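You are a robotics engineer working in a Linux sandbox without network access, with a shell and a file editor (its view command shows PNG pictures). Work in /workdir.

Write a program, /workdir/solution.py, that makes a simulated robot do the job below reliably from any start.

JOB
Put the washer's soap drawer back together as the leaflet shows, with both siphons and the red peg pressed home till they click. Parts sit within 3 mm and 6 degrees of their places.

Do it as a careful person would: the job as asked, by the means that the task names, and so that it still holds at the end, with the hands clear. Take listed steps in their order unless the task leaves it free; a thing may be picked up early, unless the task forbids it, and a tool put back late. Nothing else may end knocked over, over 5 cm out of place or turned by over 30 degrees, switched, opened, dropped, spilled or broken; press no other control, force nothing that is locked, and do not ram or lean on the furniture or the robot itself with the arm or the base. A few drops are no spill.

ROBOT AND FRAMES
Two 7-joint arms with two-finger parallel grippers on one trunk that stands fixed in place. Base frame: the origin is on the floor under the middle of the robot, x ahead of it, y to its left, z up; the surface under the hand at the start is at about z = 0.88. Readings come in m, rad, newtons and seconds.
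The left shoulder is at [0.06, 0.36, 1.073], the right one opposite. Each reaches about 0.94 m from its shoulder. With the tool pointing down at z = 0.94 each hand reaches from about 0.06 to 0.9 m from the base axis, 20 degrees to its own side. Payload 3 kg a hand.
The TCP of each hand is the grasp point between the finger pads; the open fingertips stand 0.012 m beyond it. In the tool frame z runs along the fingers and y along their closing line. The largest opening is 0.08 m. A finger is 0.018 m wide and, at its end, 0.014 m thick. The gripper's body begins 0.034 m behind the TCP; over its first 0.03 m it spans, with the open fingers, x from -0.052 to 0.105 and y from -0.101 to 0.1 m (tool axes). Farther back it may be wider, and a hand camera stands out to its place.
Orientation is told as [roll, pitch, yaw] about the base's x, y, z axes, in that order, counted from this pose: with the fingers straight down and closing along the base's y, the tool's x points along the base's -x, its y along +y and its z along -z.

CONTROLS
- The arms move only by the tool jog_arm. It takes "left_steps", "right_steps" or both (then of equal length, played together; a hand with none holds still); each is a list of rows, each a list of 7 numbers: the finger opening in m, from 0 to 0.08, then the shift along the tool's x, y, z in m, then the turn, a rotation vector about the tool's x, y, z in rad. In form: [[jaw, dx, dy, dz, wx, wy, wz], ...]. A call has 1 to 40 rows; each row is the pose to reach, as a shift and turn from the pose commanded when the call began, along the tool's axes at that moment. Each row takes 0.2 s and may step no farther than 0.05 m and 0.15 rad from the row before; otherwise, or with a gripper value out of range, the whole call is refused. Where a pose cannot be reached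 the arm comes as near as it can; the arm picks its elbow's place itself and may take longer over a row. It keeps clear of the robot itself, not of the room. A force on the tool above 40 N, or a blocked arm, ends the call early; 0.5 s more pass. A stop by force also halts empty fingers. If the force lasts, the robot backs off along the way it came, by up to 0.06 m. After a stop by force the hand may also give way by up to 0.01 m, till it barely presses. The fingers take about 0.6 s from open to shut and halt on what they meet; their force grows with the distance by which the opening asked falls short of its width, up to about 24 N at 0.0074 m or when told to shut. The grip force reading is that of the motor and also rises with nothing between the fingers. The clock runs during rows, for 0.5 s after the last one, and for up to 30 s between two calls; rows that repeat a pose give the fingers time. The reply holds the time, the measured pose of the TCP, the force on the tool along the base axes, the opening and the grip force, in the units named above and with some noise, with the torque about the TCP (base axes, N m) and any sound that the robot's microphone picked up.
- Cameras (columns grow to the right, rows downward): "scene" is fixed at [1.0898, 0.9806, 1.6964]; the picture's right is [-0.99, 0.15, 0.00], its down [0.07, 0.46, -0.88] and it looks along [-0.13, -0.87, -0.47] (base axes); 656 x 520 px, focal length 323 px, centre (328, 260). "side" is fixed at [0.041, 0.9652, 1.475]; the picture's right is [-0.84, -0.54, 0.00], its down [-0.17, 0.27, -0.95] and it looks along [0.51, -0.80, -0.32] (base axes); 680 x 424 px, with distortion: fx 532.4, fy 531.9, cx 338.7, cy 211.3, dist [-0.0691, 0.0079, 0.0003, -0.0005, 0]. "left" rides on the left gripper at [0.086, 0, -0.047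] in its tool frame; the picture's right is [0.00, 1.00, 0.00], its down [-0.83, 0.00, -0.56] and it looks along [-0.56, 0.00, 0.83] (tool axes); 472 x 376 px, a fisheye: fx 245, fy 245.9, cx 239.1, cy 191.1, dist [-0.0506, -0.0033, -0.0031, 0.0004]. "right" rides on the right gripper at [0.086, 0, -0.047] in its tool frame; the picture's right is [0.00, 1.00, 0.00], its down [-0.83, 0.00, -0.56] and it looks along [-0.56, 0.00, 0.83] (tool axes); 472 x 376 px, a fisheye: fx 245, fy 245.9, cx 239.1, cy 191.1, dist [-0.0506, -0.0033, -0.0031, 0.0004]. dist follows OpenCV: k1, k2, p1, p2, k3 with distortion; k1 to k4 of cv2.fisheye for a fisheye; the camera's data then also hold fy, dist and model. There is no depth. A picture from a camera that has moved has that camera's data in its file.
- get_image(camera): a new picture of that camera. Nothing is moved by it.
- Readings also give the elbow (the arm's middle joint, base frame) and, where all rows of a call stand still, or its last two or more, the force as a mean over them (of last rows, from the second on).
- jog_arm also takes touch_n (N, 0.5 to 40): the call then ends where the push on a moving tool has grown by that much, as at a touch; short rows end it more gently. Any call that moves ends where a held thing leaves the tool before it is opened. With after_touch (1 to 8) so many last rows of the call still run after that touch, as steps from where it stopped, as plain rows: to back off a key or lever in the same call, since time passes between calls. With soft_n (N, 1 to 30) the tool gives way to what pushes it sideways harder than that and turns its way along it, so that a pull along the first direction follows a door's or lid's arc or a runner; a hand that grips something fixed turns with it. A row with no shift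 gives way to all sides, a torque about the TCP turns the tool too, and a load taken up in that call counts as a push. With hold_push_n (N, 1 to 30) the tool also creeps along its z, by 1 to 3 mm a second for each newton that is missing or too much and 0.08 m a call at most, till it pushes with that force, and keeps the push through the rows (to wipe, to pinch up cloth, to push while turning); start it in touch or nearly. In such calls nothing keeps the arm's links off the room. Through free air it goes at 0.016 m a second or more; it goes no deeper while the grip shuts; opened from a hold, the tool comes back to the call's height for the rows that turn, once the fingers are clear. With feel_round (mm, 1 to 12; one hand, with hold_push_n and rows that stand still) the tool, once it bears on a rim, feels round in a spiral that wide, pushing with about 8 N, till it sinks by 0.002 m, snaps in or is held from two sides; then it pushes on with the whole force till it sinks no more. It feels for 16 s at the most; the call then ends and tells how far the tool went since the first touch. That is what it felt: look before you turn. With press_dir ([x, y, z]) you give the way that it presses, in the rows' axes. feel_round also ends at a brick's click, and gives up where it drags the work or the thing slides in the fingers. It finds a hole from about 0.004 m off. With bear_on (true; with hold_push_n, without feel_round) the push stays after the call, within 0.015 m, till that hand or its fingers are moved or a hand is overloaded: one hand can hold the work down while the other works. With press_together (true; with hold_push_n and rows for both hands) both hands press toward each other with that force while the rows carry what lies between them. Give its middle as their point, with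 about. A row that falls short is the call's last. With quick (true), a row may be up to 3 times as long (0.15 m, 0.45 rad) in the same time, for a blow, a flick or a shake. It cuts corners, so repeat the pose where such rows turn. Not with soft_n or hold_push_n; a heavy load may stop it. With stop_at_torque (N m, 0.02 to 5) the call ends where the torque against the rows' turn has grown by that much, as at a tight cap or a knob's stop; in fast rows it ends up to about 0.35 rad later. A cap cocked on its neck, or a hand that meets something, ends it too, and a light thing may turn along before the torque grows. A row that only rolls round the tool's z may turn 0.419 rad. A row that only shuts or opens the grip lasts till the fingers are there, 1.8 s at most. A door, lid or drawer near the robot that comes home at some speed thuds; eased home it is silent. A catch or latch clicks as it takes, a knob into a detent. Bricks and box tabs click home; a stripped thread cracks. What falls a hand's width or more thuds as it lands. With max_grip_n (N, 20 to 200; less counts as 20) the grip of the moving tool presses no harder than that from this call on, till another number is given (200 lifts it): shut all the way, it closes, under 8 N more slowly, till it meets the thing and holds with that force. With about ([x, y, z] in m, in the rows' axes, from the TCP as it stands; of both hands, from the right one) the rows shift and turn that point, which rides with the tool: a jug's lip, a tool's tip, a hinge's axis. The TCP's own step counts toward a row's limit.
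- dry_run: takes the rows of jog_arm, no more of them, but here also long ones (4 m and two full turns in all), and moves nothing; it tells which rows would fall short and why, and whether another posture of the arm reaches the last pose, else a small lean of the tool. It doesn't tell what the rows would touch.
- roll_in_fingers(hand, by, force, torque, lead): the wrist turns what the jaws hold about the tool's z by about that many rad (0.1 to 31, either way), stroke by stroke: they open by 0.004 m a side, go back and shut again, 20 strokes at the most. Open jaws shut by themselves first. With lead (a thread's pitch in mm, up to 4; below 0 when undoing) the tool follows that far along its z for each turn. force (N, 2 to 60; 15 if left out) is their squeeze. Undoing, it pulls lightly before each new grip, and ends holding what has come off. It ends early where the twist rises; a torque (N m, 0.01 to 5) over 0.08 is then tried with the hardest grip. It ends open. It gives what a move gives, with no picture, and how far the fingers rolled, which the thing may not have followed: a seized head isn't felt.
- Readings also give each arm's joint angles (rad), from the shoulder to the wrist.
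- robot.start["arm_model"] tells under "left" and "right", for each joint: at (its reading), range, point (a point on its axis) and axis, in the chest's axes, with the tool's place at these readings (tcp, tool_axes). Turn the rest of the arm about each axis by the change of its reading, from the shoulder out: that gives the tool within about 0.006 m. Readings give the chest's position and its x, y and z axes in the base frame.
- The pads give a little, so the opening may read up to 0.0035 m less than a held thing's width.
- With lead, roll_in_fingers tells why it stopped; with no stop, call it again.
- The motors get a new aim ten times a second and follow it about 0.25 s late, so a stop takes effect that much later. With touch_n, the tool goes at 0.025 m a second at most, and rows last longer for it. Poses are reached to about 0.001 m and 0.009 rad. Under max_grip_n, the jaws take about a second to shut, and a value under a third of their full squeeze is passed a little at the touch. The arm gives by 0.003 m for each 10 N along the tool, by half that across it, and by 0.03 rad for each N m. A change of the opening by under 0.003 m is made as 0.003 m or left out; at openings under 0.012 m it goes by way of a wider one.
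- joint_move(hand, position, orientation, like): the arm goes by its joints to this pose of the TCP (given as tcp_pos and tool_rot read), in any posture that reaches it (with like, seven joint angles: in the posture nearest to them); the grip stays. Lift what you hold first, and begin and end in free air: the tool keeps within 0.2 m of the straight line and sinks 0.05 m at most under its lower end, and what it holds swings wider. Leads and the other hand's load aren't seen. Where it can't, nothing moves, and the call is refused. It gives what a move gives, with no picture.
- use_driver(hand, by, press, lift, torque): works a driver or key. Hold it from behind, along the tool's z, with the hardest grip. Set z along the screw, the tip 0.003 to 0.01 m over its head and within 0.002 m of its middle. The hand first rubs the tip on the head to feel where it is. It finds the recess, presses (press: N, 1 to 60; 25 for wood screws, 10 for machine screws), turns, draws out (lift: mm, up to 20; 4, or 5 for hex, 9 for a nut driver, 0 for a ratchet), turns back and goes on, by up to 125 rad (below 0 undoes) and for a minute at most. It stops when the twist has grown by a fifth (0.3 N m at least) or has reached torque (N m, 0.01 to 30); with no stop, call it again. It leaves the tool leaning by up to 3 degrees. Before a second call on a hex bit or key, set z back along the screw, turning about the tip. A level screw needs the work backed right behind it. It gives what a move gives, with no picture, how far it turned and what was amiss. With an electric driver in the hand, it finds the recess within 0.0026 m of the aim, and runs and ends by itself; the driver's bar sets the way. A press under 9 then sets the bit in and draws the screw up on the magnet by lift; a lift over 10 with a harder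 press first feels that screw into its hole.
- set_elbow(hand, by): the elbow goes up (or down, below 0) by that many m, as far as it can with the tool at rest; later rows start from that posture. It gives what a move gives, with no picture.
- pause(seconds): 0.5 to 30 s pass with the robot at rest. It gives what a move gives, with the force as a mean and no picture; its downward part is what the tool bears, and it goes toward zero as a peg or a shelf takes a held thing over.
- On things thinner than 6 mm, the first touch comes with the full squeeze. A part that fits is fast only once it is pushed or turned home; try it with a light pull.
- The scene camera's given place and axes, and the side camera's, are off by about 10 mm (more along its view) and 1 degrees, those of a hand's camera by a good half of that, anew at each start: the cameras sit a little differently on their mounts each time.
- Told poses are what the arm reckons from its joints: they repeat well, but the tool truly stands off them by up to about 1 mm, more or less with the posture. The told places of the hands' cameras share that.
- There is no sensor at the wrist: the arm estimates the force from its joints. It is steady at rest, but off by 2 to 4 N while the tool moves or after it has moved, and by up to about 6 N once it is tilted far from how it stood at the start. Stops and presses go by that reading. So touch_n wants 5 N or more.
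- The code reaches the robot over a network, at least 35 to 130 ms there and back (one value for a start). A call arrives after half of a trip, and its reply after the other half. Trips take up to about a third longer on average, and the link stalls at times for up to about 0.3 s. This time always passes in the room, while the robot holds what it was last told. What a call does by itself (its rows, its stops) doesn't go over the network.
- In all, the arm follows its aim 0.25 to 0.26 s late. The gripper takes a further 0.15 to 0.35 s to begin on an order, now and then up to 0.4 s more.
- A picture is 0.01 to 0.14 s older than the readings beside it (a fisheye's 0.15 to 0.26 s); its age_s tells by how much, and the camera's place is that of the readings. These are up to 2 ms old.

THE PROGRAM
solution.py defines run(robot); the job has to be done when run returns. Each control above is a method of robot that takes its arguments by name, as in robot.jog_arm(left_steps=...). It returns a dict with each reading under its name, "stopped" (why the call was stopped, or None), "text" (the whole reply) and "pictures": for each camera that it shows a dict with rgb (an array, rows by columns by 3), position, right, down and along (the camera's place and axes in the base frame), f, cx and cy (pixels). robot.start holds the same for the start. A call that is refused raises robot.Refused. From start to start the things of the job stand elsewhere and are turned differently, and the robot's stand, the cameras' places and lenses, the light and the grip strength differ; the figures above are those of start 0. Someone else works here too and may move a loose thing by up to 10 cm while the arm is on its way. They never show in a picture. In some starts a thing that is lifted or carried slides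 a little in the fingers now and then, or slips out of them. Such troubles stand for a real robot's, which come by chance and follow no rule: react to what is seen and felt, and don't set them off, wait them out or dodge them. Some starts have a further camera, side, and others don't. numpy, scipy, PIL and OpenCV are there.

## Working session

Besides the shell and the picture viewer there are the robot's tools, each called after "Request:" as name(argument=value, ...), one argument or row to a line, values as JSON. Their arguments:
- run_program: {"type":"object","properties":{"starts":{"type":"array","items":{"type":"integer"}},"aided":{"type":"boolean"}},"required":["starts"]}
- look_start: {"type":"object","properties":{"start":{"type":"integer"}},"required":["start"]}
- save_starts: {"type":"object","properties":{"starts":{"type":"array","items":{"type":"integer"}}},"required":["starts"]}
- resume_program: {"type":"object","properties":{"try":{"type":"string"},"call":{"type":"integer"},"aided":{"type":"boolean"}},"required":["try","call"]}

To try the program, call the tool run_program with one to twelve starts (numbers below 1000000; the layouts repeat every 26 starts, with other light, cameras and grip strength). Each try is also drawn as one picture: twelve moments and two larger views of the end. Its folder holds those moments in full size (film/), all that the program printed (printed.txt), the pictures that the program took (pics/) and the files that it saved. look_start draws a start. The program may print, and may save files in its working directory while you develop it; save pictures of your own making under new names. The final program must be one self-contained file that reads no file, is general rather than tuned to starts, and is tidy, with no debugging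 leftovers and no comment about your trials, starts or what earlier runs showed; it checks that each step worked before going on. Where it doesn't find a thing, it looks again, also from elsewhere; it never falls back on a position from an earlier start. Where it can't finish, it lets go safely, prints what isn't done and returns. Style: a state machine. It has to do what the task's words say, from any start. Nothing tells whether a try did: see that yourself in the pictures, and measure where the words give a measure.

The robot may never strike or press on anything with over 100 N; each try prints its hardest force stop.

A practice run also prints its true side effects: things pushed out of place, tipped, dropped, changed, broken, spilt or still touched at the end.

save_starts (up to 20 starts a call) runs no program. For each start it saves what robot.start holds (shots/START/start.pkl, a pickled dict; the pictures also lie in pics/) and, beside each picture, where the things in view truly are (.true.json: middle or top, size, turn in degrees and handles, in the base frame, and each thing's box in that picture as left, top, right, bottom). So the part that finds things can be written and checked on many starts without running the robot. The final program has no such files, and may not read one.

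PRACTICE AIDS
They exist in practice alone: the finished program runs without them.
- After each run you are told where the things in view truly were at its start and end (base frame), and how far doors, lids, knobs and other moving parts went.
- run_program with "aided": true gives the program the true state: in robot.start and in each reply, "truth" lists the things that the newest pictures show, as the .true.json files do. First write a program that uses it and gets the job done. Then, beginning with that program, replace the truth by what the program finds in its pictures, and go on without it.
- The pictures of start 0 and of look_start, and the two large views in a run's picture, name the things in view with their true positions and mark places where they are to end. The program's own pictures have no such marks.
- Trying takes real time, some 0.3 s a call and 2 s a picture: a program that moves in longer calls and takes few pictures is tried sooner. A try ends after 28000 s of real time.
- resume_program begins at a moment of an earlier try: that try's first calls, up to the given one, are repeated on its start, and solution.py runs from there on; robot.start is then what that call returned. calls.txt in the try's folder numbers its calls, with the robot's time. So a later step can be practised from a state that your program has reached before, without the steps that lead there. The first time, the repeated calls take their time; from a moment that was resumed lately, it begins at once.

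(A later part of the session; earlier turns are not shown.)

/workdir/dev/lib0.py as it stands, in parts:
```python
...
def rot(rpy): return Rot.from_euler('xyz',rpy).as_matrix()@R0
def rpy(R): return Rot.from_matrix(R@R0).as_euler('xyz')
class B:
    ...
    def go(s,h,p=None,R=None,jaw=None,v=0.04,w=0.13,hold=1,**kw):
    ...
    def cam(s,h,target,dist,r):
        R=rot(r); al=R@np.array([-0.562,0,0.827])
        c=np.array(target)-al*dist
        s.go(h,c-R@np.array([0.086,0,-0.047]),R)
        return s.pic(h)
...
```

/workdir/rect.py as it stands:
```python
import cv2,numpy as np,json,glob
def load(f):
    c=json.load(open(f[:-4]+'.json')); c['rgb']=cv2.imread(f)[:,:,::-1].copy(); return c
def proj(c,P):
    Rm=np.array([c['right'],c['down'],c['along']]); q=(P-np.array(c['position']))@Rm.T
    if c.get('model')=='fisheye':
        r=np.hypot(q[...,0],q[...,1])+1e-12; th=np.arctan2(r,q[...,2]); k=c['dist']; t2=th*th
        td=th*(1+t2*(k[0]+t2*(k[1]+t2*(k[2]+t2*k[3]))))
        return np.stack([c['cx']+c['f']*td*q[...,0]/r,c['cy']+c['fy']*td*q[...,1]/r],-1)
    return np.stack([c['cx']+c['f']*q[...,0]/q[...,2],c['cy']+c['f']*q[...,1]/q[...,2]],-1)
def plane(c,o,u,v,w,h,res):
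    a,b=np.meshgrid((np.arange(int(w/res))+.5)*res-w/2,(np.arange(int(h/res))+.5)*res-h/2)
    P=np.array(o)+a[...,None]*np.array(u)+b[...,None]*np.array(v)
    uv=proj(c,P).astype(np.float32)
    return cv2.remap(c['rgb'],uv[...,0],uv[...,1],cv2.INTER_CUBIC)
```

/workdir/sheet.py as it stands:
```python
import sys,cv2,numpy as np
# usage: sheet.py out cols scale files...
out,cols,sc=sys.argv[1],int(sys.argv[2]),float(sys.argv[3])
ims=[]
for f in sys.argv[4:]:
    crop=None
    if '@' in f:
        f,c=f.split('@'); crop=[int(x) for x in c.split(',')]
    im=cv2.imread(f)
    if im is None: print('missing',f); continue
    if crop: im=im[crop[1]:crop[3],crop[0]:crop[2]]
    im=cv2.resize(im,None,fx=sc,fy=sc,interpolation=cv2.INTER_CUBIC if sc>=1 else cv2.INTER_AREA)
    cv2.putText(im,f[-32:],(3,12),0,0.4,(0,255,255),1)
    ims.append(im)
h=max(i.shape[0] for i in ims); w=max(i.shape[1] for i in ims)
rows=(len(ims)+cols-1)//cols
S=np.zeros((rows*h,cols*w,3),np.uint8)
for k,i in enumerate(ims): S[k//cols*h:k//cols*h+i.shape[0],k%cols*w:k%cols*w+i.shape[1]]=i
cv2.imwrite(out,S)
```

View /workdir/v/a.png

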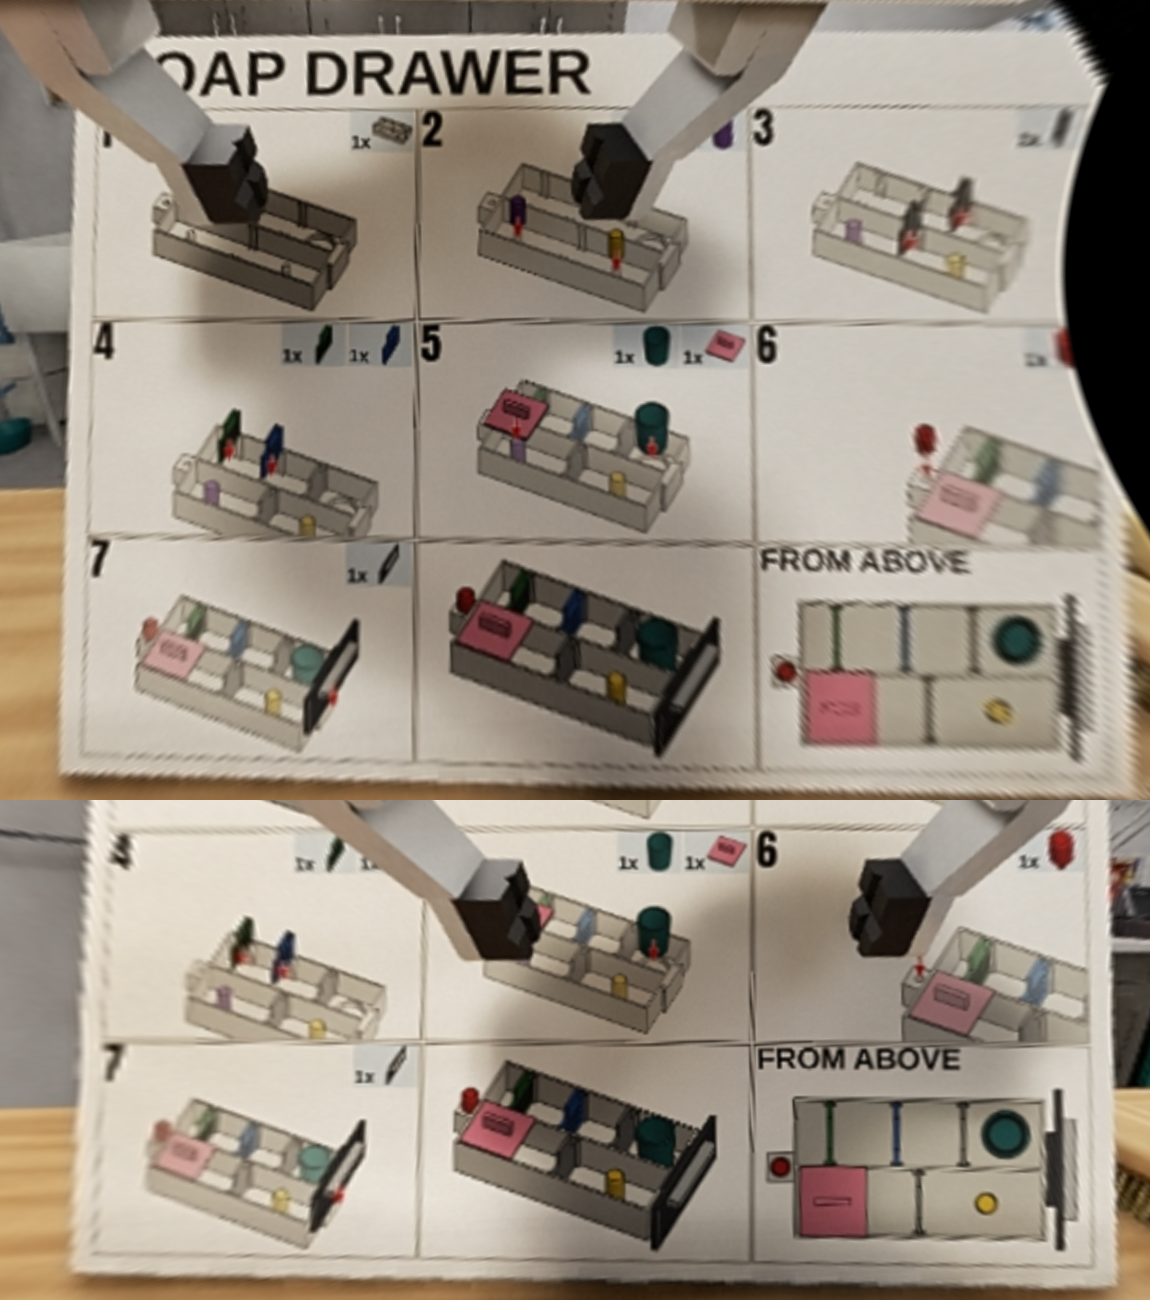

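View /workdir/v/b.png

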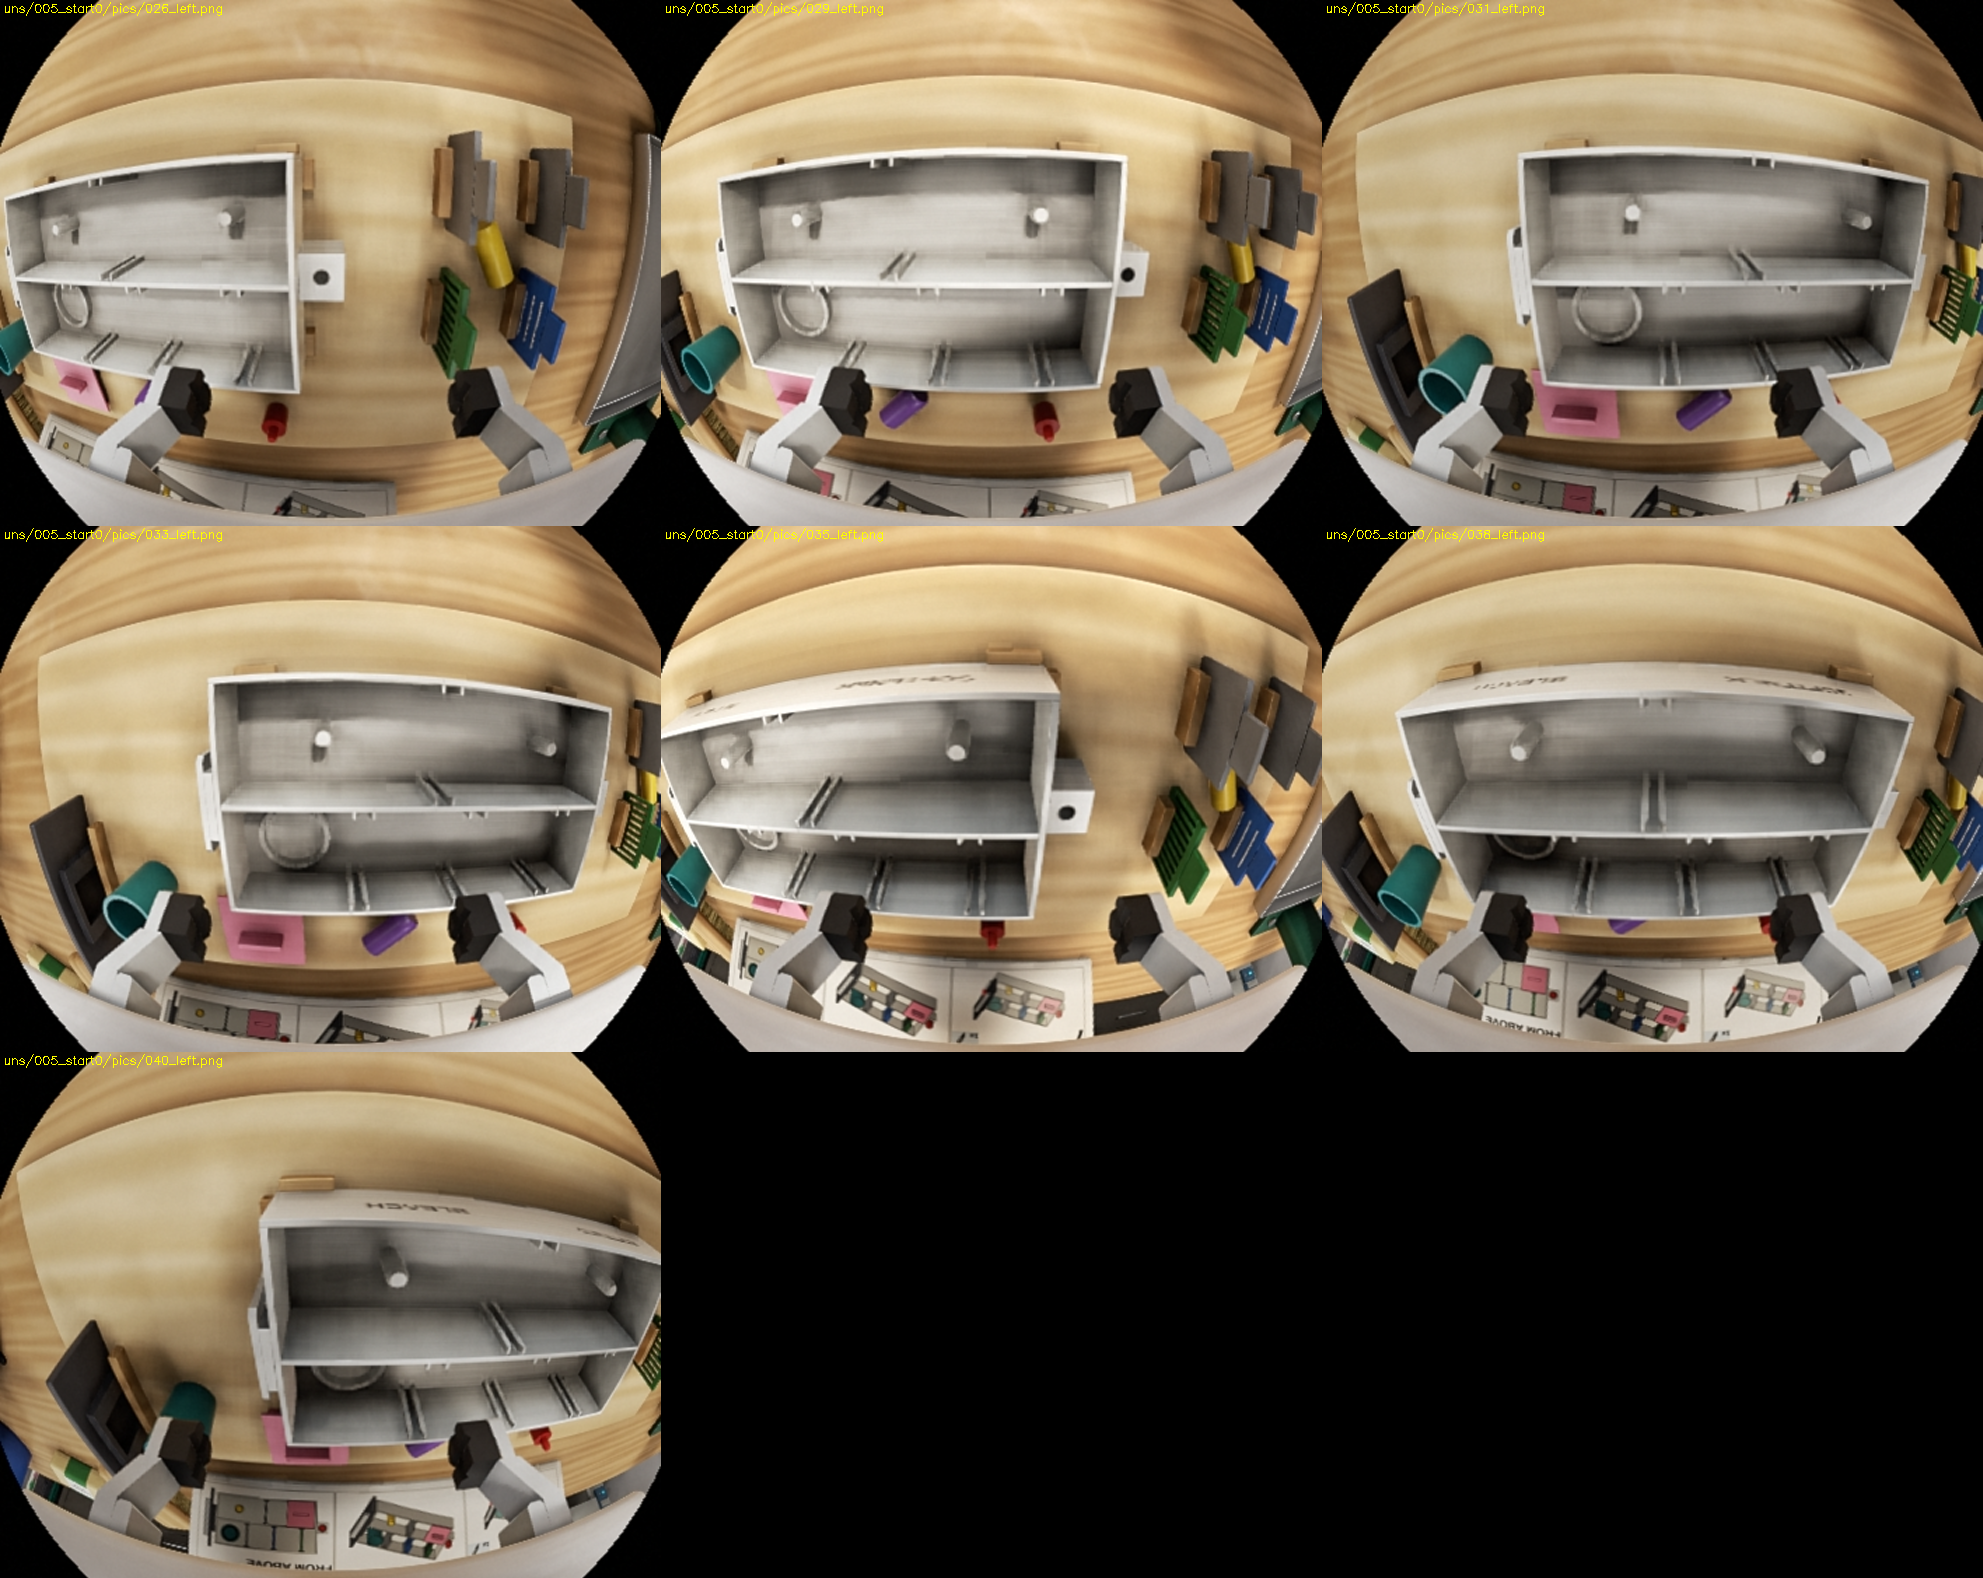

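```bash
cd /workdir; cat dev/lib0.py > solution.py; cat >> solution.py <<'E'
def look(b,h,t,d,yaw,pitch):
    return b.cam(h,t,d,rpy(Rot.from_euler('z',yaw).as_matrix()@rot([0,pitch,0])))
def run(robot):
    b=B(robot)
    b.go('left',[0.5,0.3,1.25])
    b.go('right',[0.6,-0.1,1.15])
    h='right'
    look(b,h,[0.655,-0.115,0.93],0.125,0,0.6)
    look(b,h,[0.655,-0.115,0.93],0.125,0.8,0.45)
    look(b,h,[0.655,-0.115,0.93],0.125,1.57,0.3)
    look(b,h,[0.655,-0.115,0.93],0.125,1.57,0.0)
    look(b,h,[0.655,-0.115,0.93],0.13,1.57,0.6)
    look(b,h,[0.655,-0.03,0.93],0.125,1.57,0.6)
    look(b,h,[0.655,0.06,0.93],0.125,1.57,0.6)
    look(b,h,[0.655,0.0,0.93],0.125,0,0.6)
    look(b,h,[0.655,-0.115,0.93],0.125,-0.8,0.45)
    look(b,h,[0.735,-0.24,0.94],0.14,-1.2,0.2)
    look(b,h,[0.735,-0.24,0.94],0.14,-0.7,0.0)
    look(b,h,[0.735,-0.25,0.95],0.13,0,0.5)
    look(b,h,[0.735,-0.25,0.94],0.14,0.,0.0)
    look(b,h,[0.735,-0.25,0.95],0.14,0.7,0.1)
    look(b,h,[0.735,-0.25,0.95],0.14,1.2,0.3)
    look(b,h,[0.765,-0.105,0.92],0.13,0,0.3)
    look(b,h,[0.765,-0.105,0.92],0.13,-1.2,0.0)
    b.go('right',[0.55,-0.25,1.25],rot([0,0,0]))
    h='left'
    look(b,h,[0.655,0.125,0.93],0.125,0,0.6)
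    look(b,h,[0.655,0.125,0.94],0.13,-1.57,0.3)
    look(b,h,[0.645,0.23,0.94],0.135,-1.57,0.0)
    look(b,h,[0.645,0.23,0.94],0.135,-1.57,0.6)
    look(b,h,[0.645,0.23,0.94],0.135,0,0.6)
    look(b,h,[0.645,0.23,0.94],0.135,0,0.1)
    look(b,h,[0.645,0.23,0.94],0.135,1.2,0.1)
    look(b,h,[0.77,0.09,0.92],0.125,0,0.2)
    look(b,h,[0.77,0.09,0.91],0.125,-1.57,0)
    look(b,h,[0.763,-0.013,0.91],0.13,-0.9,0)
    look(b,h,[0.763,-0.013,0.91],0.13,-1.57,0.2)
E
```

```text
(no output)
```

Request:
run_program(
  starts=[0],
)

```text
start 0: the program ran to its end; ended at 69 s after 59 calls; force stops 0; side effects: none; picture: runs/006_start0/film.png
truly, at the start (base frame, m): divider middle [0.605, 0.26, 0.919], turned -90.0 degrees; divider middle [0.605, 0.2, 0.919], turned -90.0 degrees; liquid gate middle [0.685, 0.26, 0.919], turned -90.0 degrees; fluff sieve middle [0.685, 0.2, 0.919], turned -90.0 degrees; softener cover middle [0.765, -0.105, 0.902], turned -90.0 degrees; measuring beaker middle [0.731, -0.186, 0.916], turned -109.0 degrees; drawer front middle [0.735, -0.253, 0.921], turned -90.0 degrees; softener siphon middle [0.763, -0.013, 0.898], turned -47.0 degrees; bleach siphon middle [0.646, 0.229, 0.898], turned 25.0 degrees; release peg middle [0.77, 0.09, 0.906], turned -90.0 degrees; crank washer crank middle [0.6, -0.36, 1.099], turned to -0.0 degrees (shut 0.0, open 360.0); wringer top roller middle [0.68, 0.52, 1.079], turned to -0.0 degrees (shut 0.0, open 360.0); wringer crank middle [0.695, 0.52, 1.025], turned to 0.0 degrees (shut 0.0, open 360.0); dispenser body middle [0.655, 0.008, 0.912], turned -90.0 degrees; drawer board middle [0.68, 0.0, 0.891], turned -90.0 degrees; crank washer middle [0.6, -0.572, 1.0],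 turned 90.0 degrees
truly, at the end (base frame, m): divider middle [0.605, 0.26, 0.919], turned -90.0 degrees; divider middle [0.605, 0.2, 0.919], turned -90.0 degrees; liquid gate middle [0.685, 0.26, 0.919], turned -90.0 degrees; fluff sieve middle [0.685, 0.2, 0.919], turned -90.0 degrees; softener cover middle [0.765, -0.105, 0.902], turned -90.0 degrees; measuring beaker middle [0.731, -0.186, 0.916], turned -109.0 degrees; drawer front middle [0.735, -0.253, 0.921], turned -90.0 degrees; softener siphon middle [0.763, -0.013, 0.898], turned -47.0 degrees; bleach siphon middle [0.646, 0.229, 0.898], turned 25.0 degrees; release peg middle [0.77, 0.09, 0.906], turned -90.0 degrees; drawer board middle [0.68, 0.0, 0.891], turned -90.0 degrees; dispenser body middle [0.655, 0.008, 0.912], turned -90.0 degrees; drawer leaflet middle [0.938, -0.021, 1.023], turned -93.0 degrees; crank washer crank middle [0.6, -0.36, 1.099], turned to -0.0 degrees (shut 0.0, open 360.0); scrubbing brush middle [0.9, -0.3, 0.9], turned -165.0 degrees; island cupboard drawer middle [0.812, 0.32, 0.737], slid to 0.0 (shut 0.0, open 0.42)
truly, parts that move: crank washer crank turns from 0 (shut) to 360 (open) degrees: -0 at the start, -0 to -0 on the way, -0 at the end; wringer top roller turns from 0 (shut) to 360 (open) degrees: -0 at the start, -0 to -0 on the way, -0 at the end; wringer crank turns from 0 (shut) to 360 (open) degrees: 0 at the start, 0 to 0 on the way, 0 at the end; island cupboard drawer slides from 0 (shut) to 420 (open) mm: 0 at the start, 0 to 0 on the way, 0 at the end
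```

```bash
cd /workdir; R=runs/006_start0/pics; python3 sheet.py v/a.png 3 1.4 $(ls $R/*right.png | sed -n '2,10p');  python3 sheet.py v/b.png 3 1.4 $(ls $R/*right.png | sed -n '11,18p'); python3 sheet.py v/c.png 4 1.05 $(ls $R/*left.png | sed -n '2,12p')
```

```text
(no output)
```

View /workdir/v/a.png

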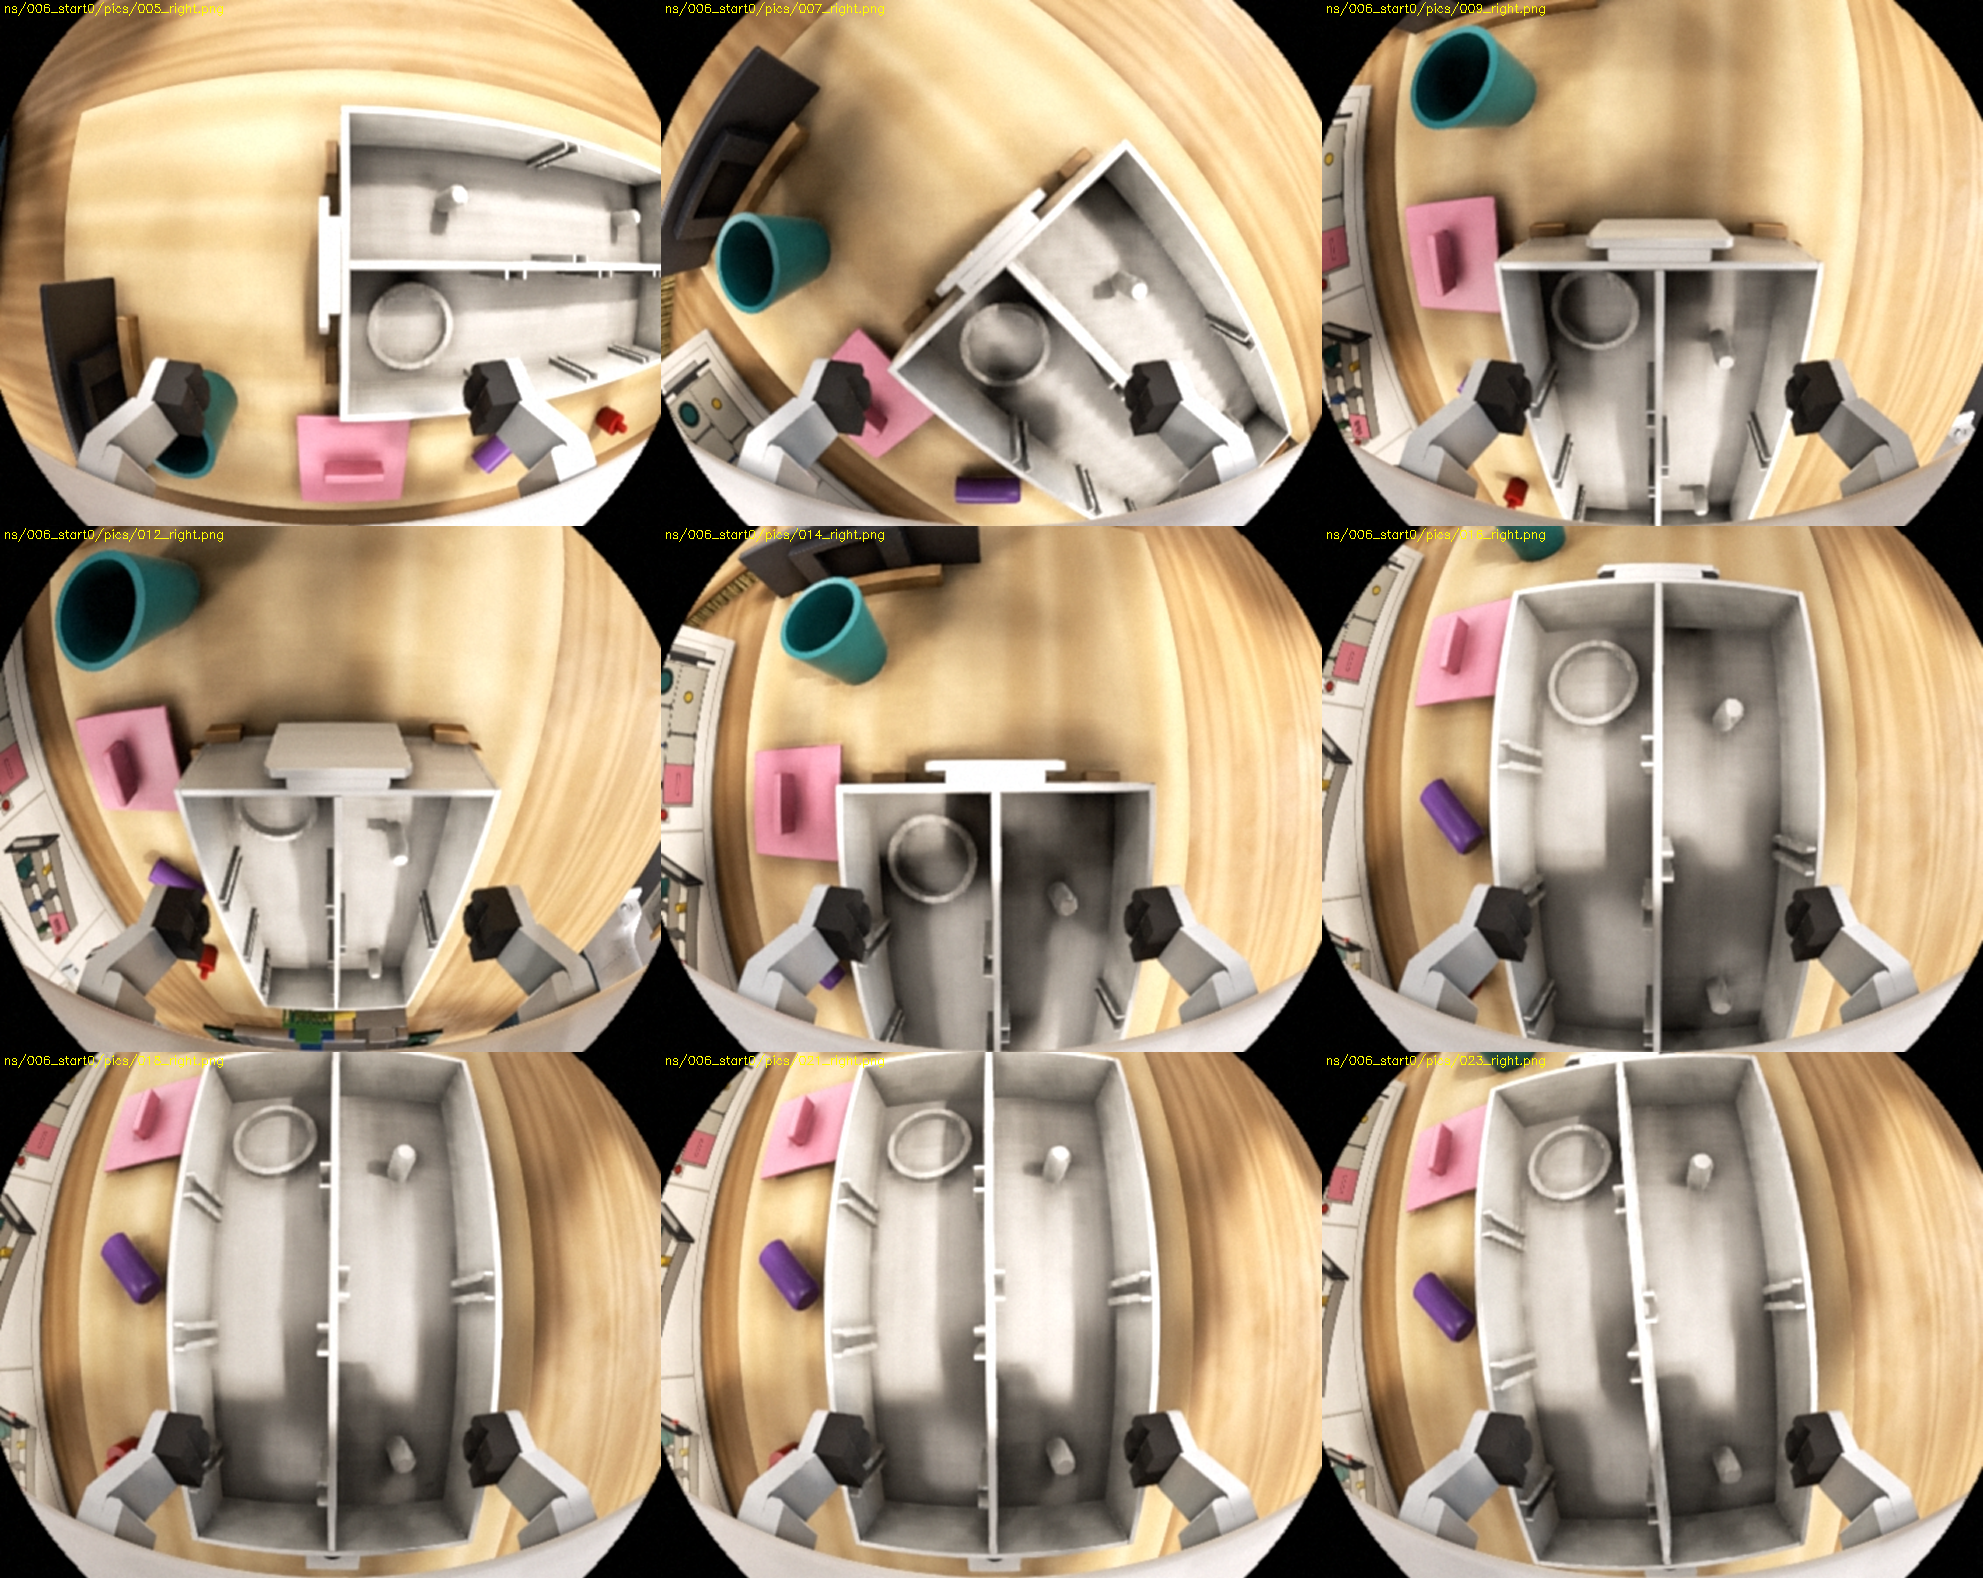

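View /workdir/v/b.png

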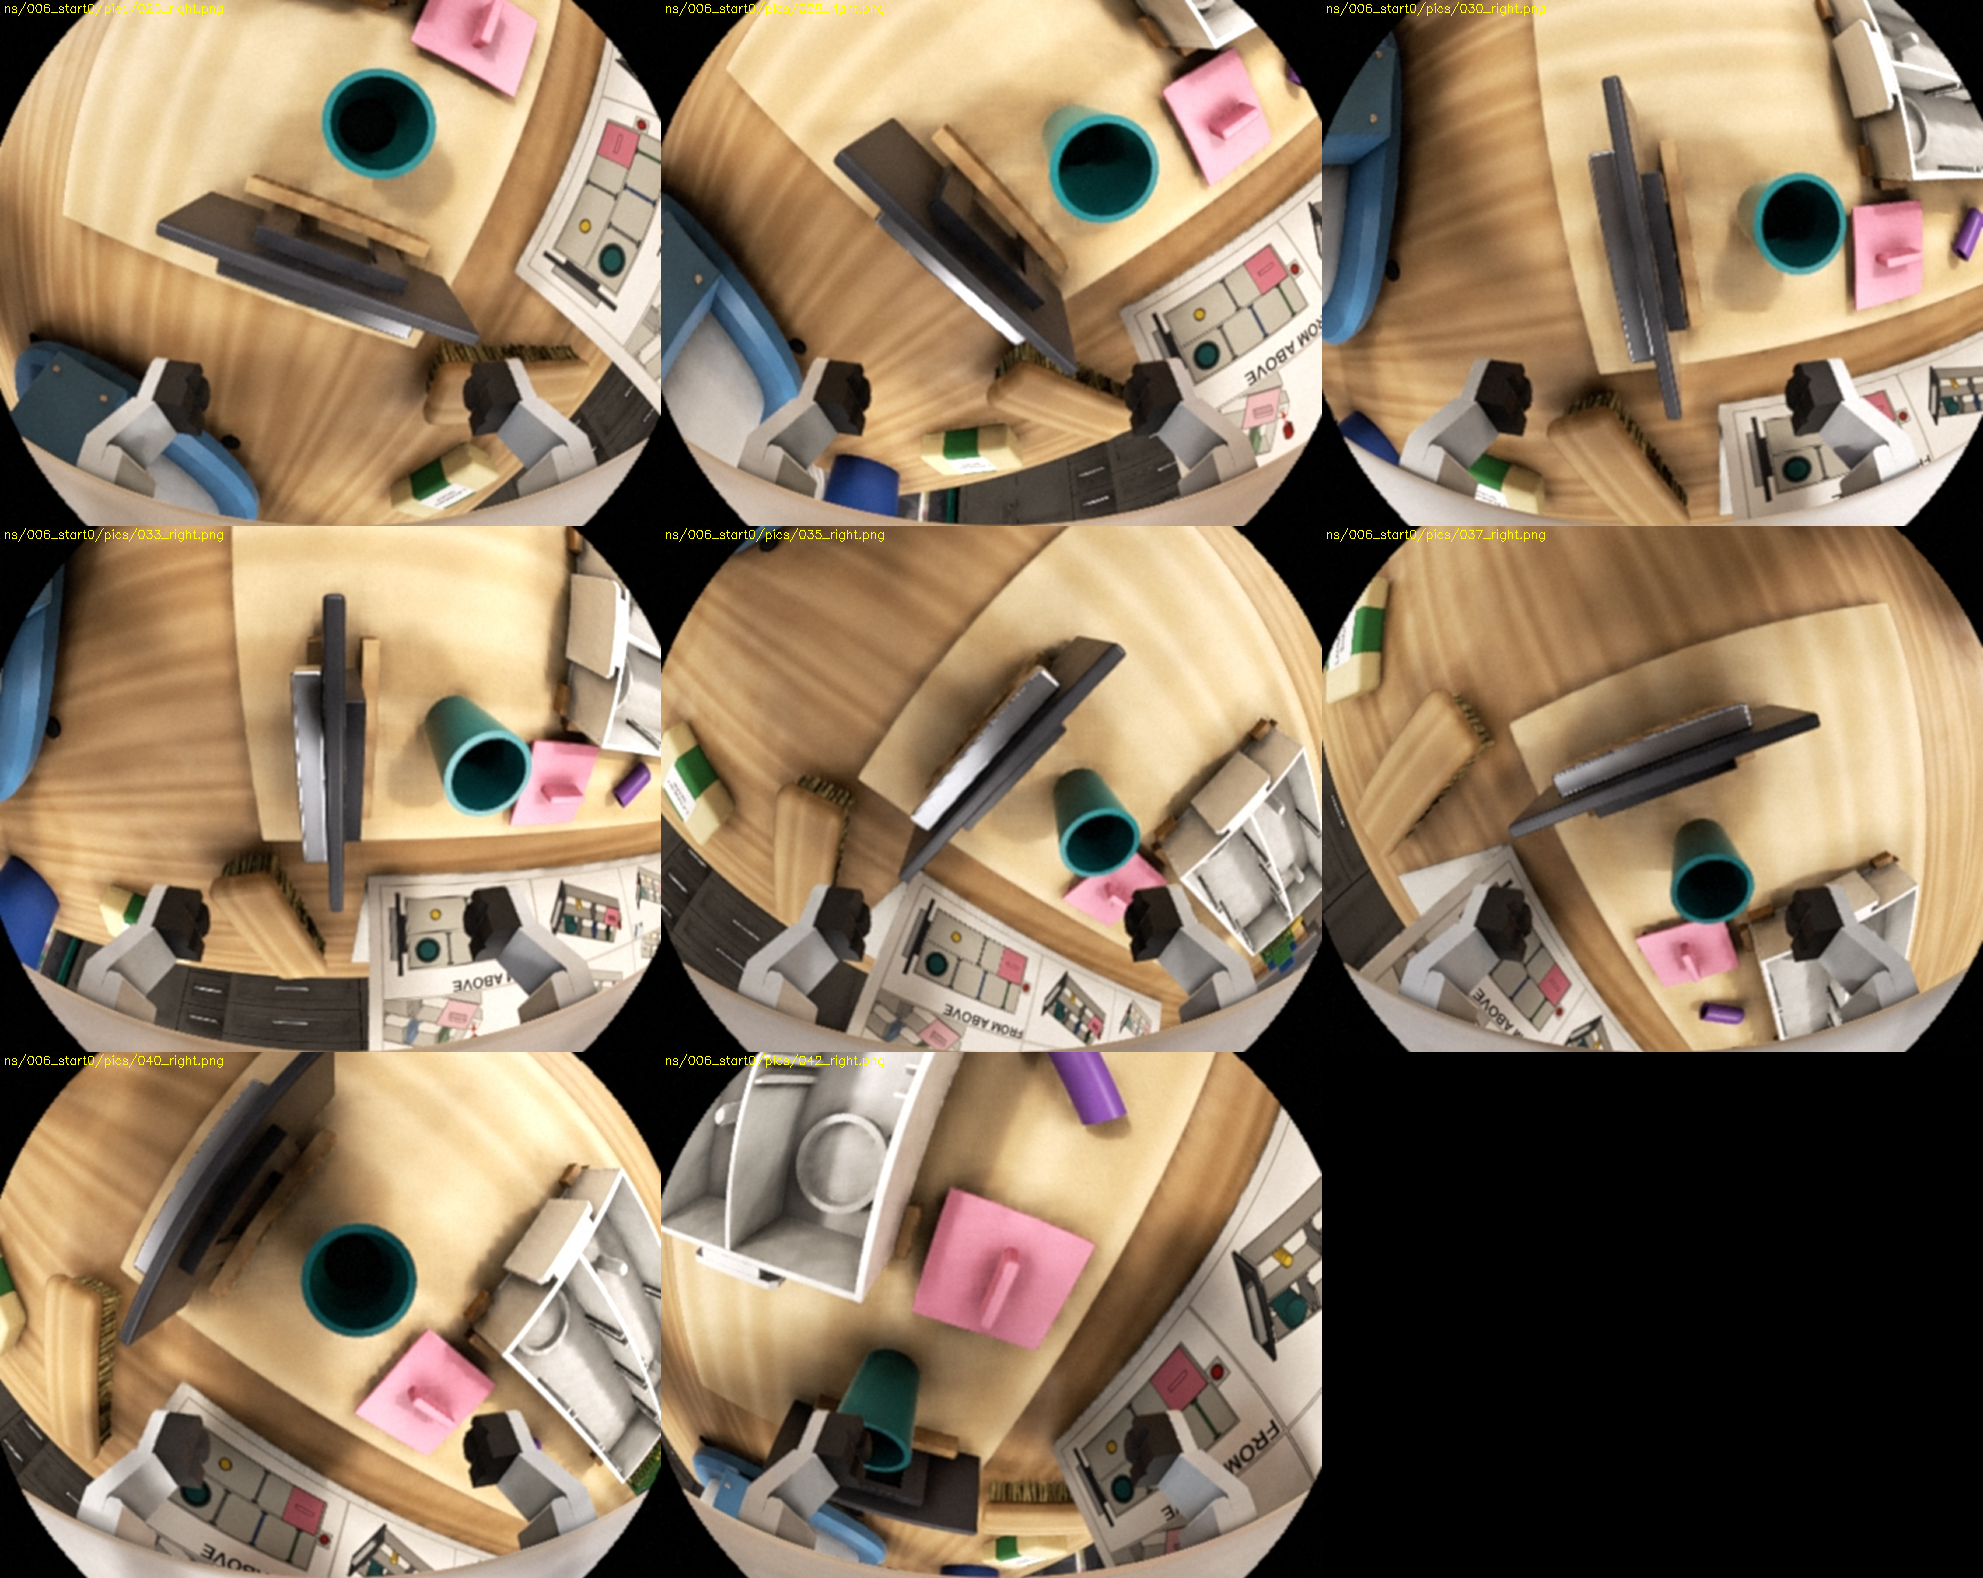

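View /workdir/v/c.png

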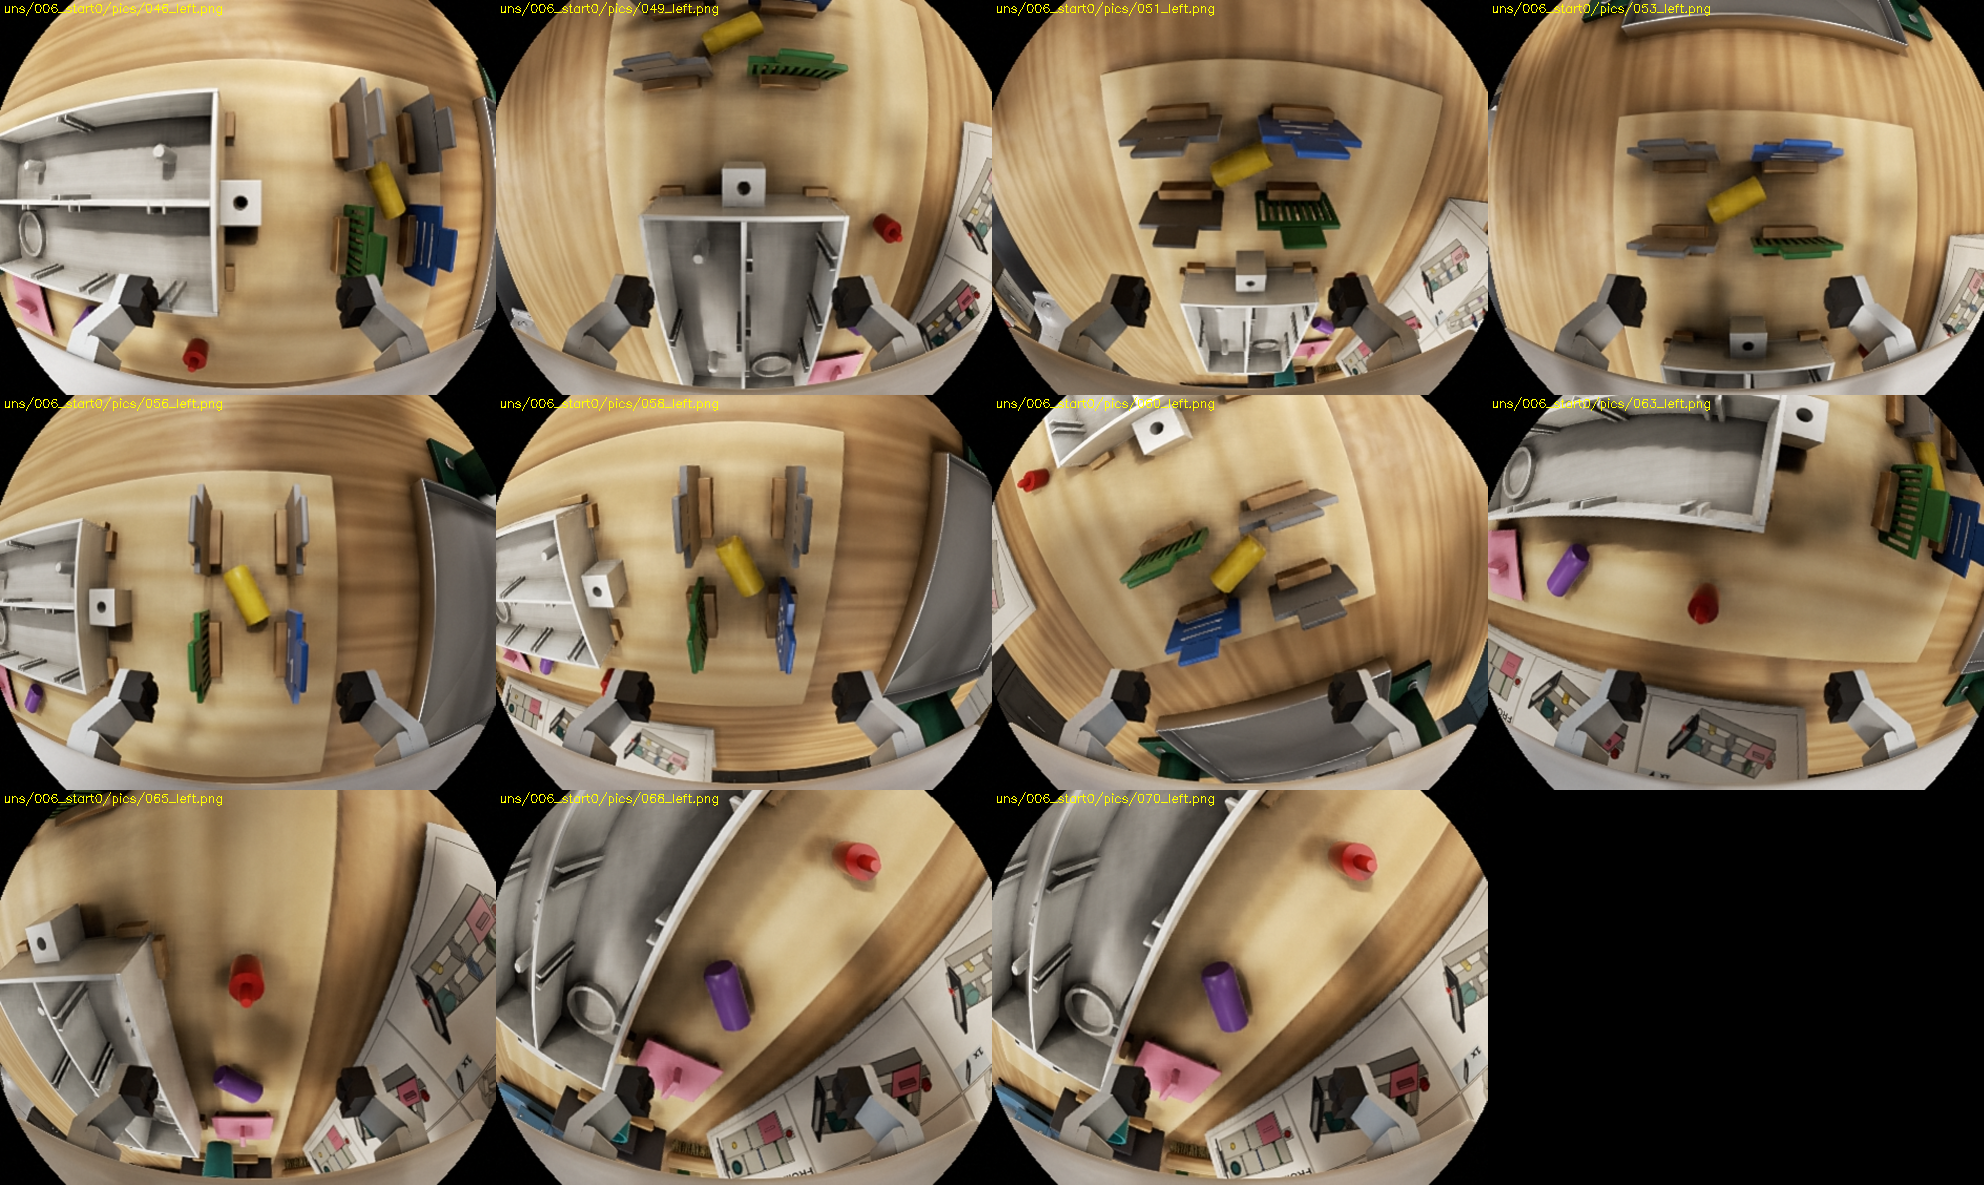

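```bash
cd /workdir; cat >> rect.py <<'E'
def grid(im,o,u,v,w,h,res,step=0.01):
    im=np.ascontiguousarray(im)
    o=np.array(o);u=np.array(u);v=np.array(v)
    a0=o@u-w/2; b0=o@v-h/2
    for k in range(int(np.ceil(a0/step)),int((a0+w)/step)+1):
        x=int(round((k*step-a0)/res-.5)); cv2.line(im,(x,0),(x,8),(255,0,0),1); cv2.putText(im,f'{k*step*1000:.0f}',(x-12,20),0,0.35,(255,0,0),1)
        for j in range(int(np.ceil(b0/step)),int((b0+h)/step)+1):
            y=int(round((j*step-b0)/res-.5)); cv2.circle(im,(x,y),1,(255,0,0),-1)
    for j in range(int(np.ceil(b0/step)),int((b0+h)/step)+1):
        y=int(round((j*step-b0)/res-.5)); cv2.putText(im,f'{j*step*1000:.0f}',(2,y+4),0,0.35,(255,0,0),1)
    return im
E
python3 - <<'E'
from rect import *
ims=[]
for f in ('runs/005_start0/pics/029_left.png','runs/006_start0/pics/016_right.png'):
    c=load(f); a=([0.655,0.005,0.935],[0,1,0],[1,0,0],0.29,0.14,0.00018)
    ims.append(grid(plane(c,*a),*a))
cv2.imwrite('v/a.png',np.vstack(ims)[:,:,::-1])
E
```

```text
(no output)
```

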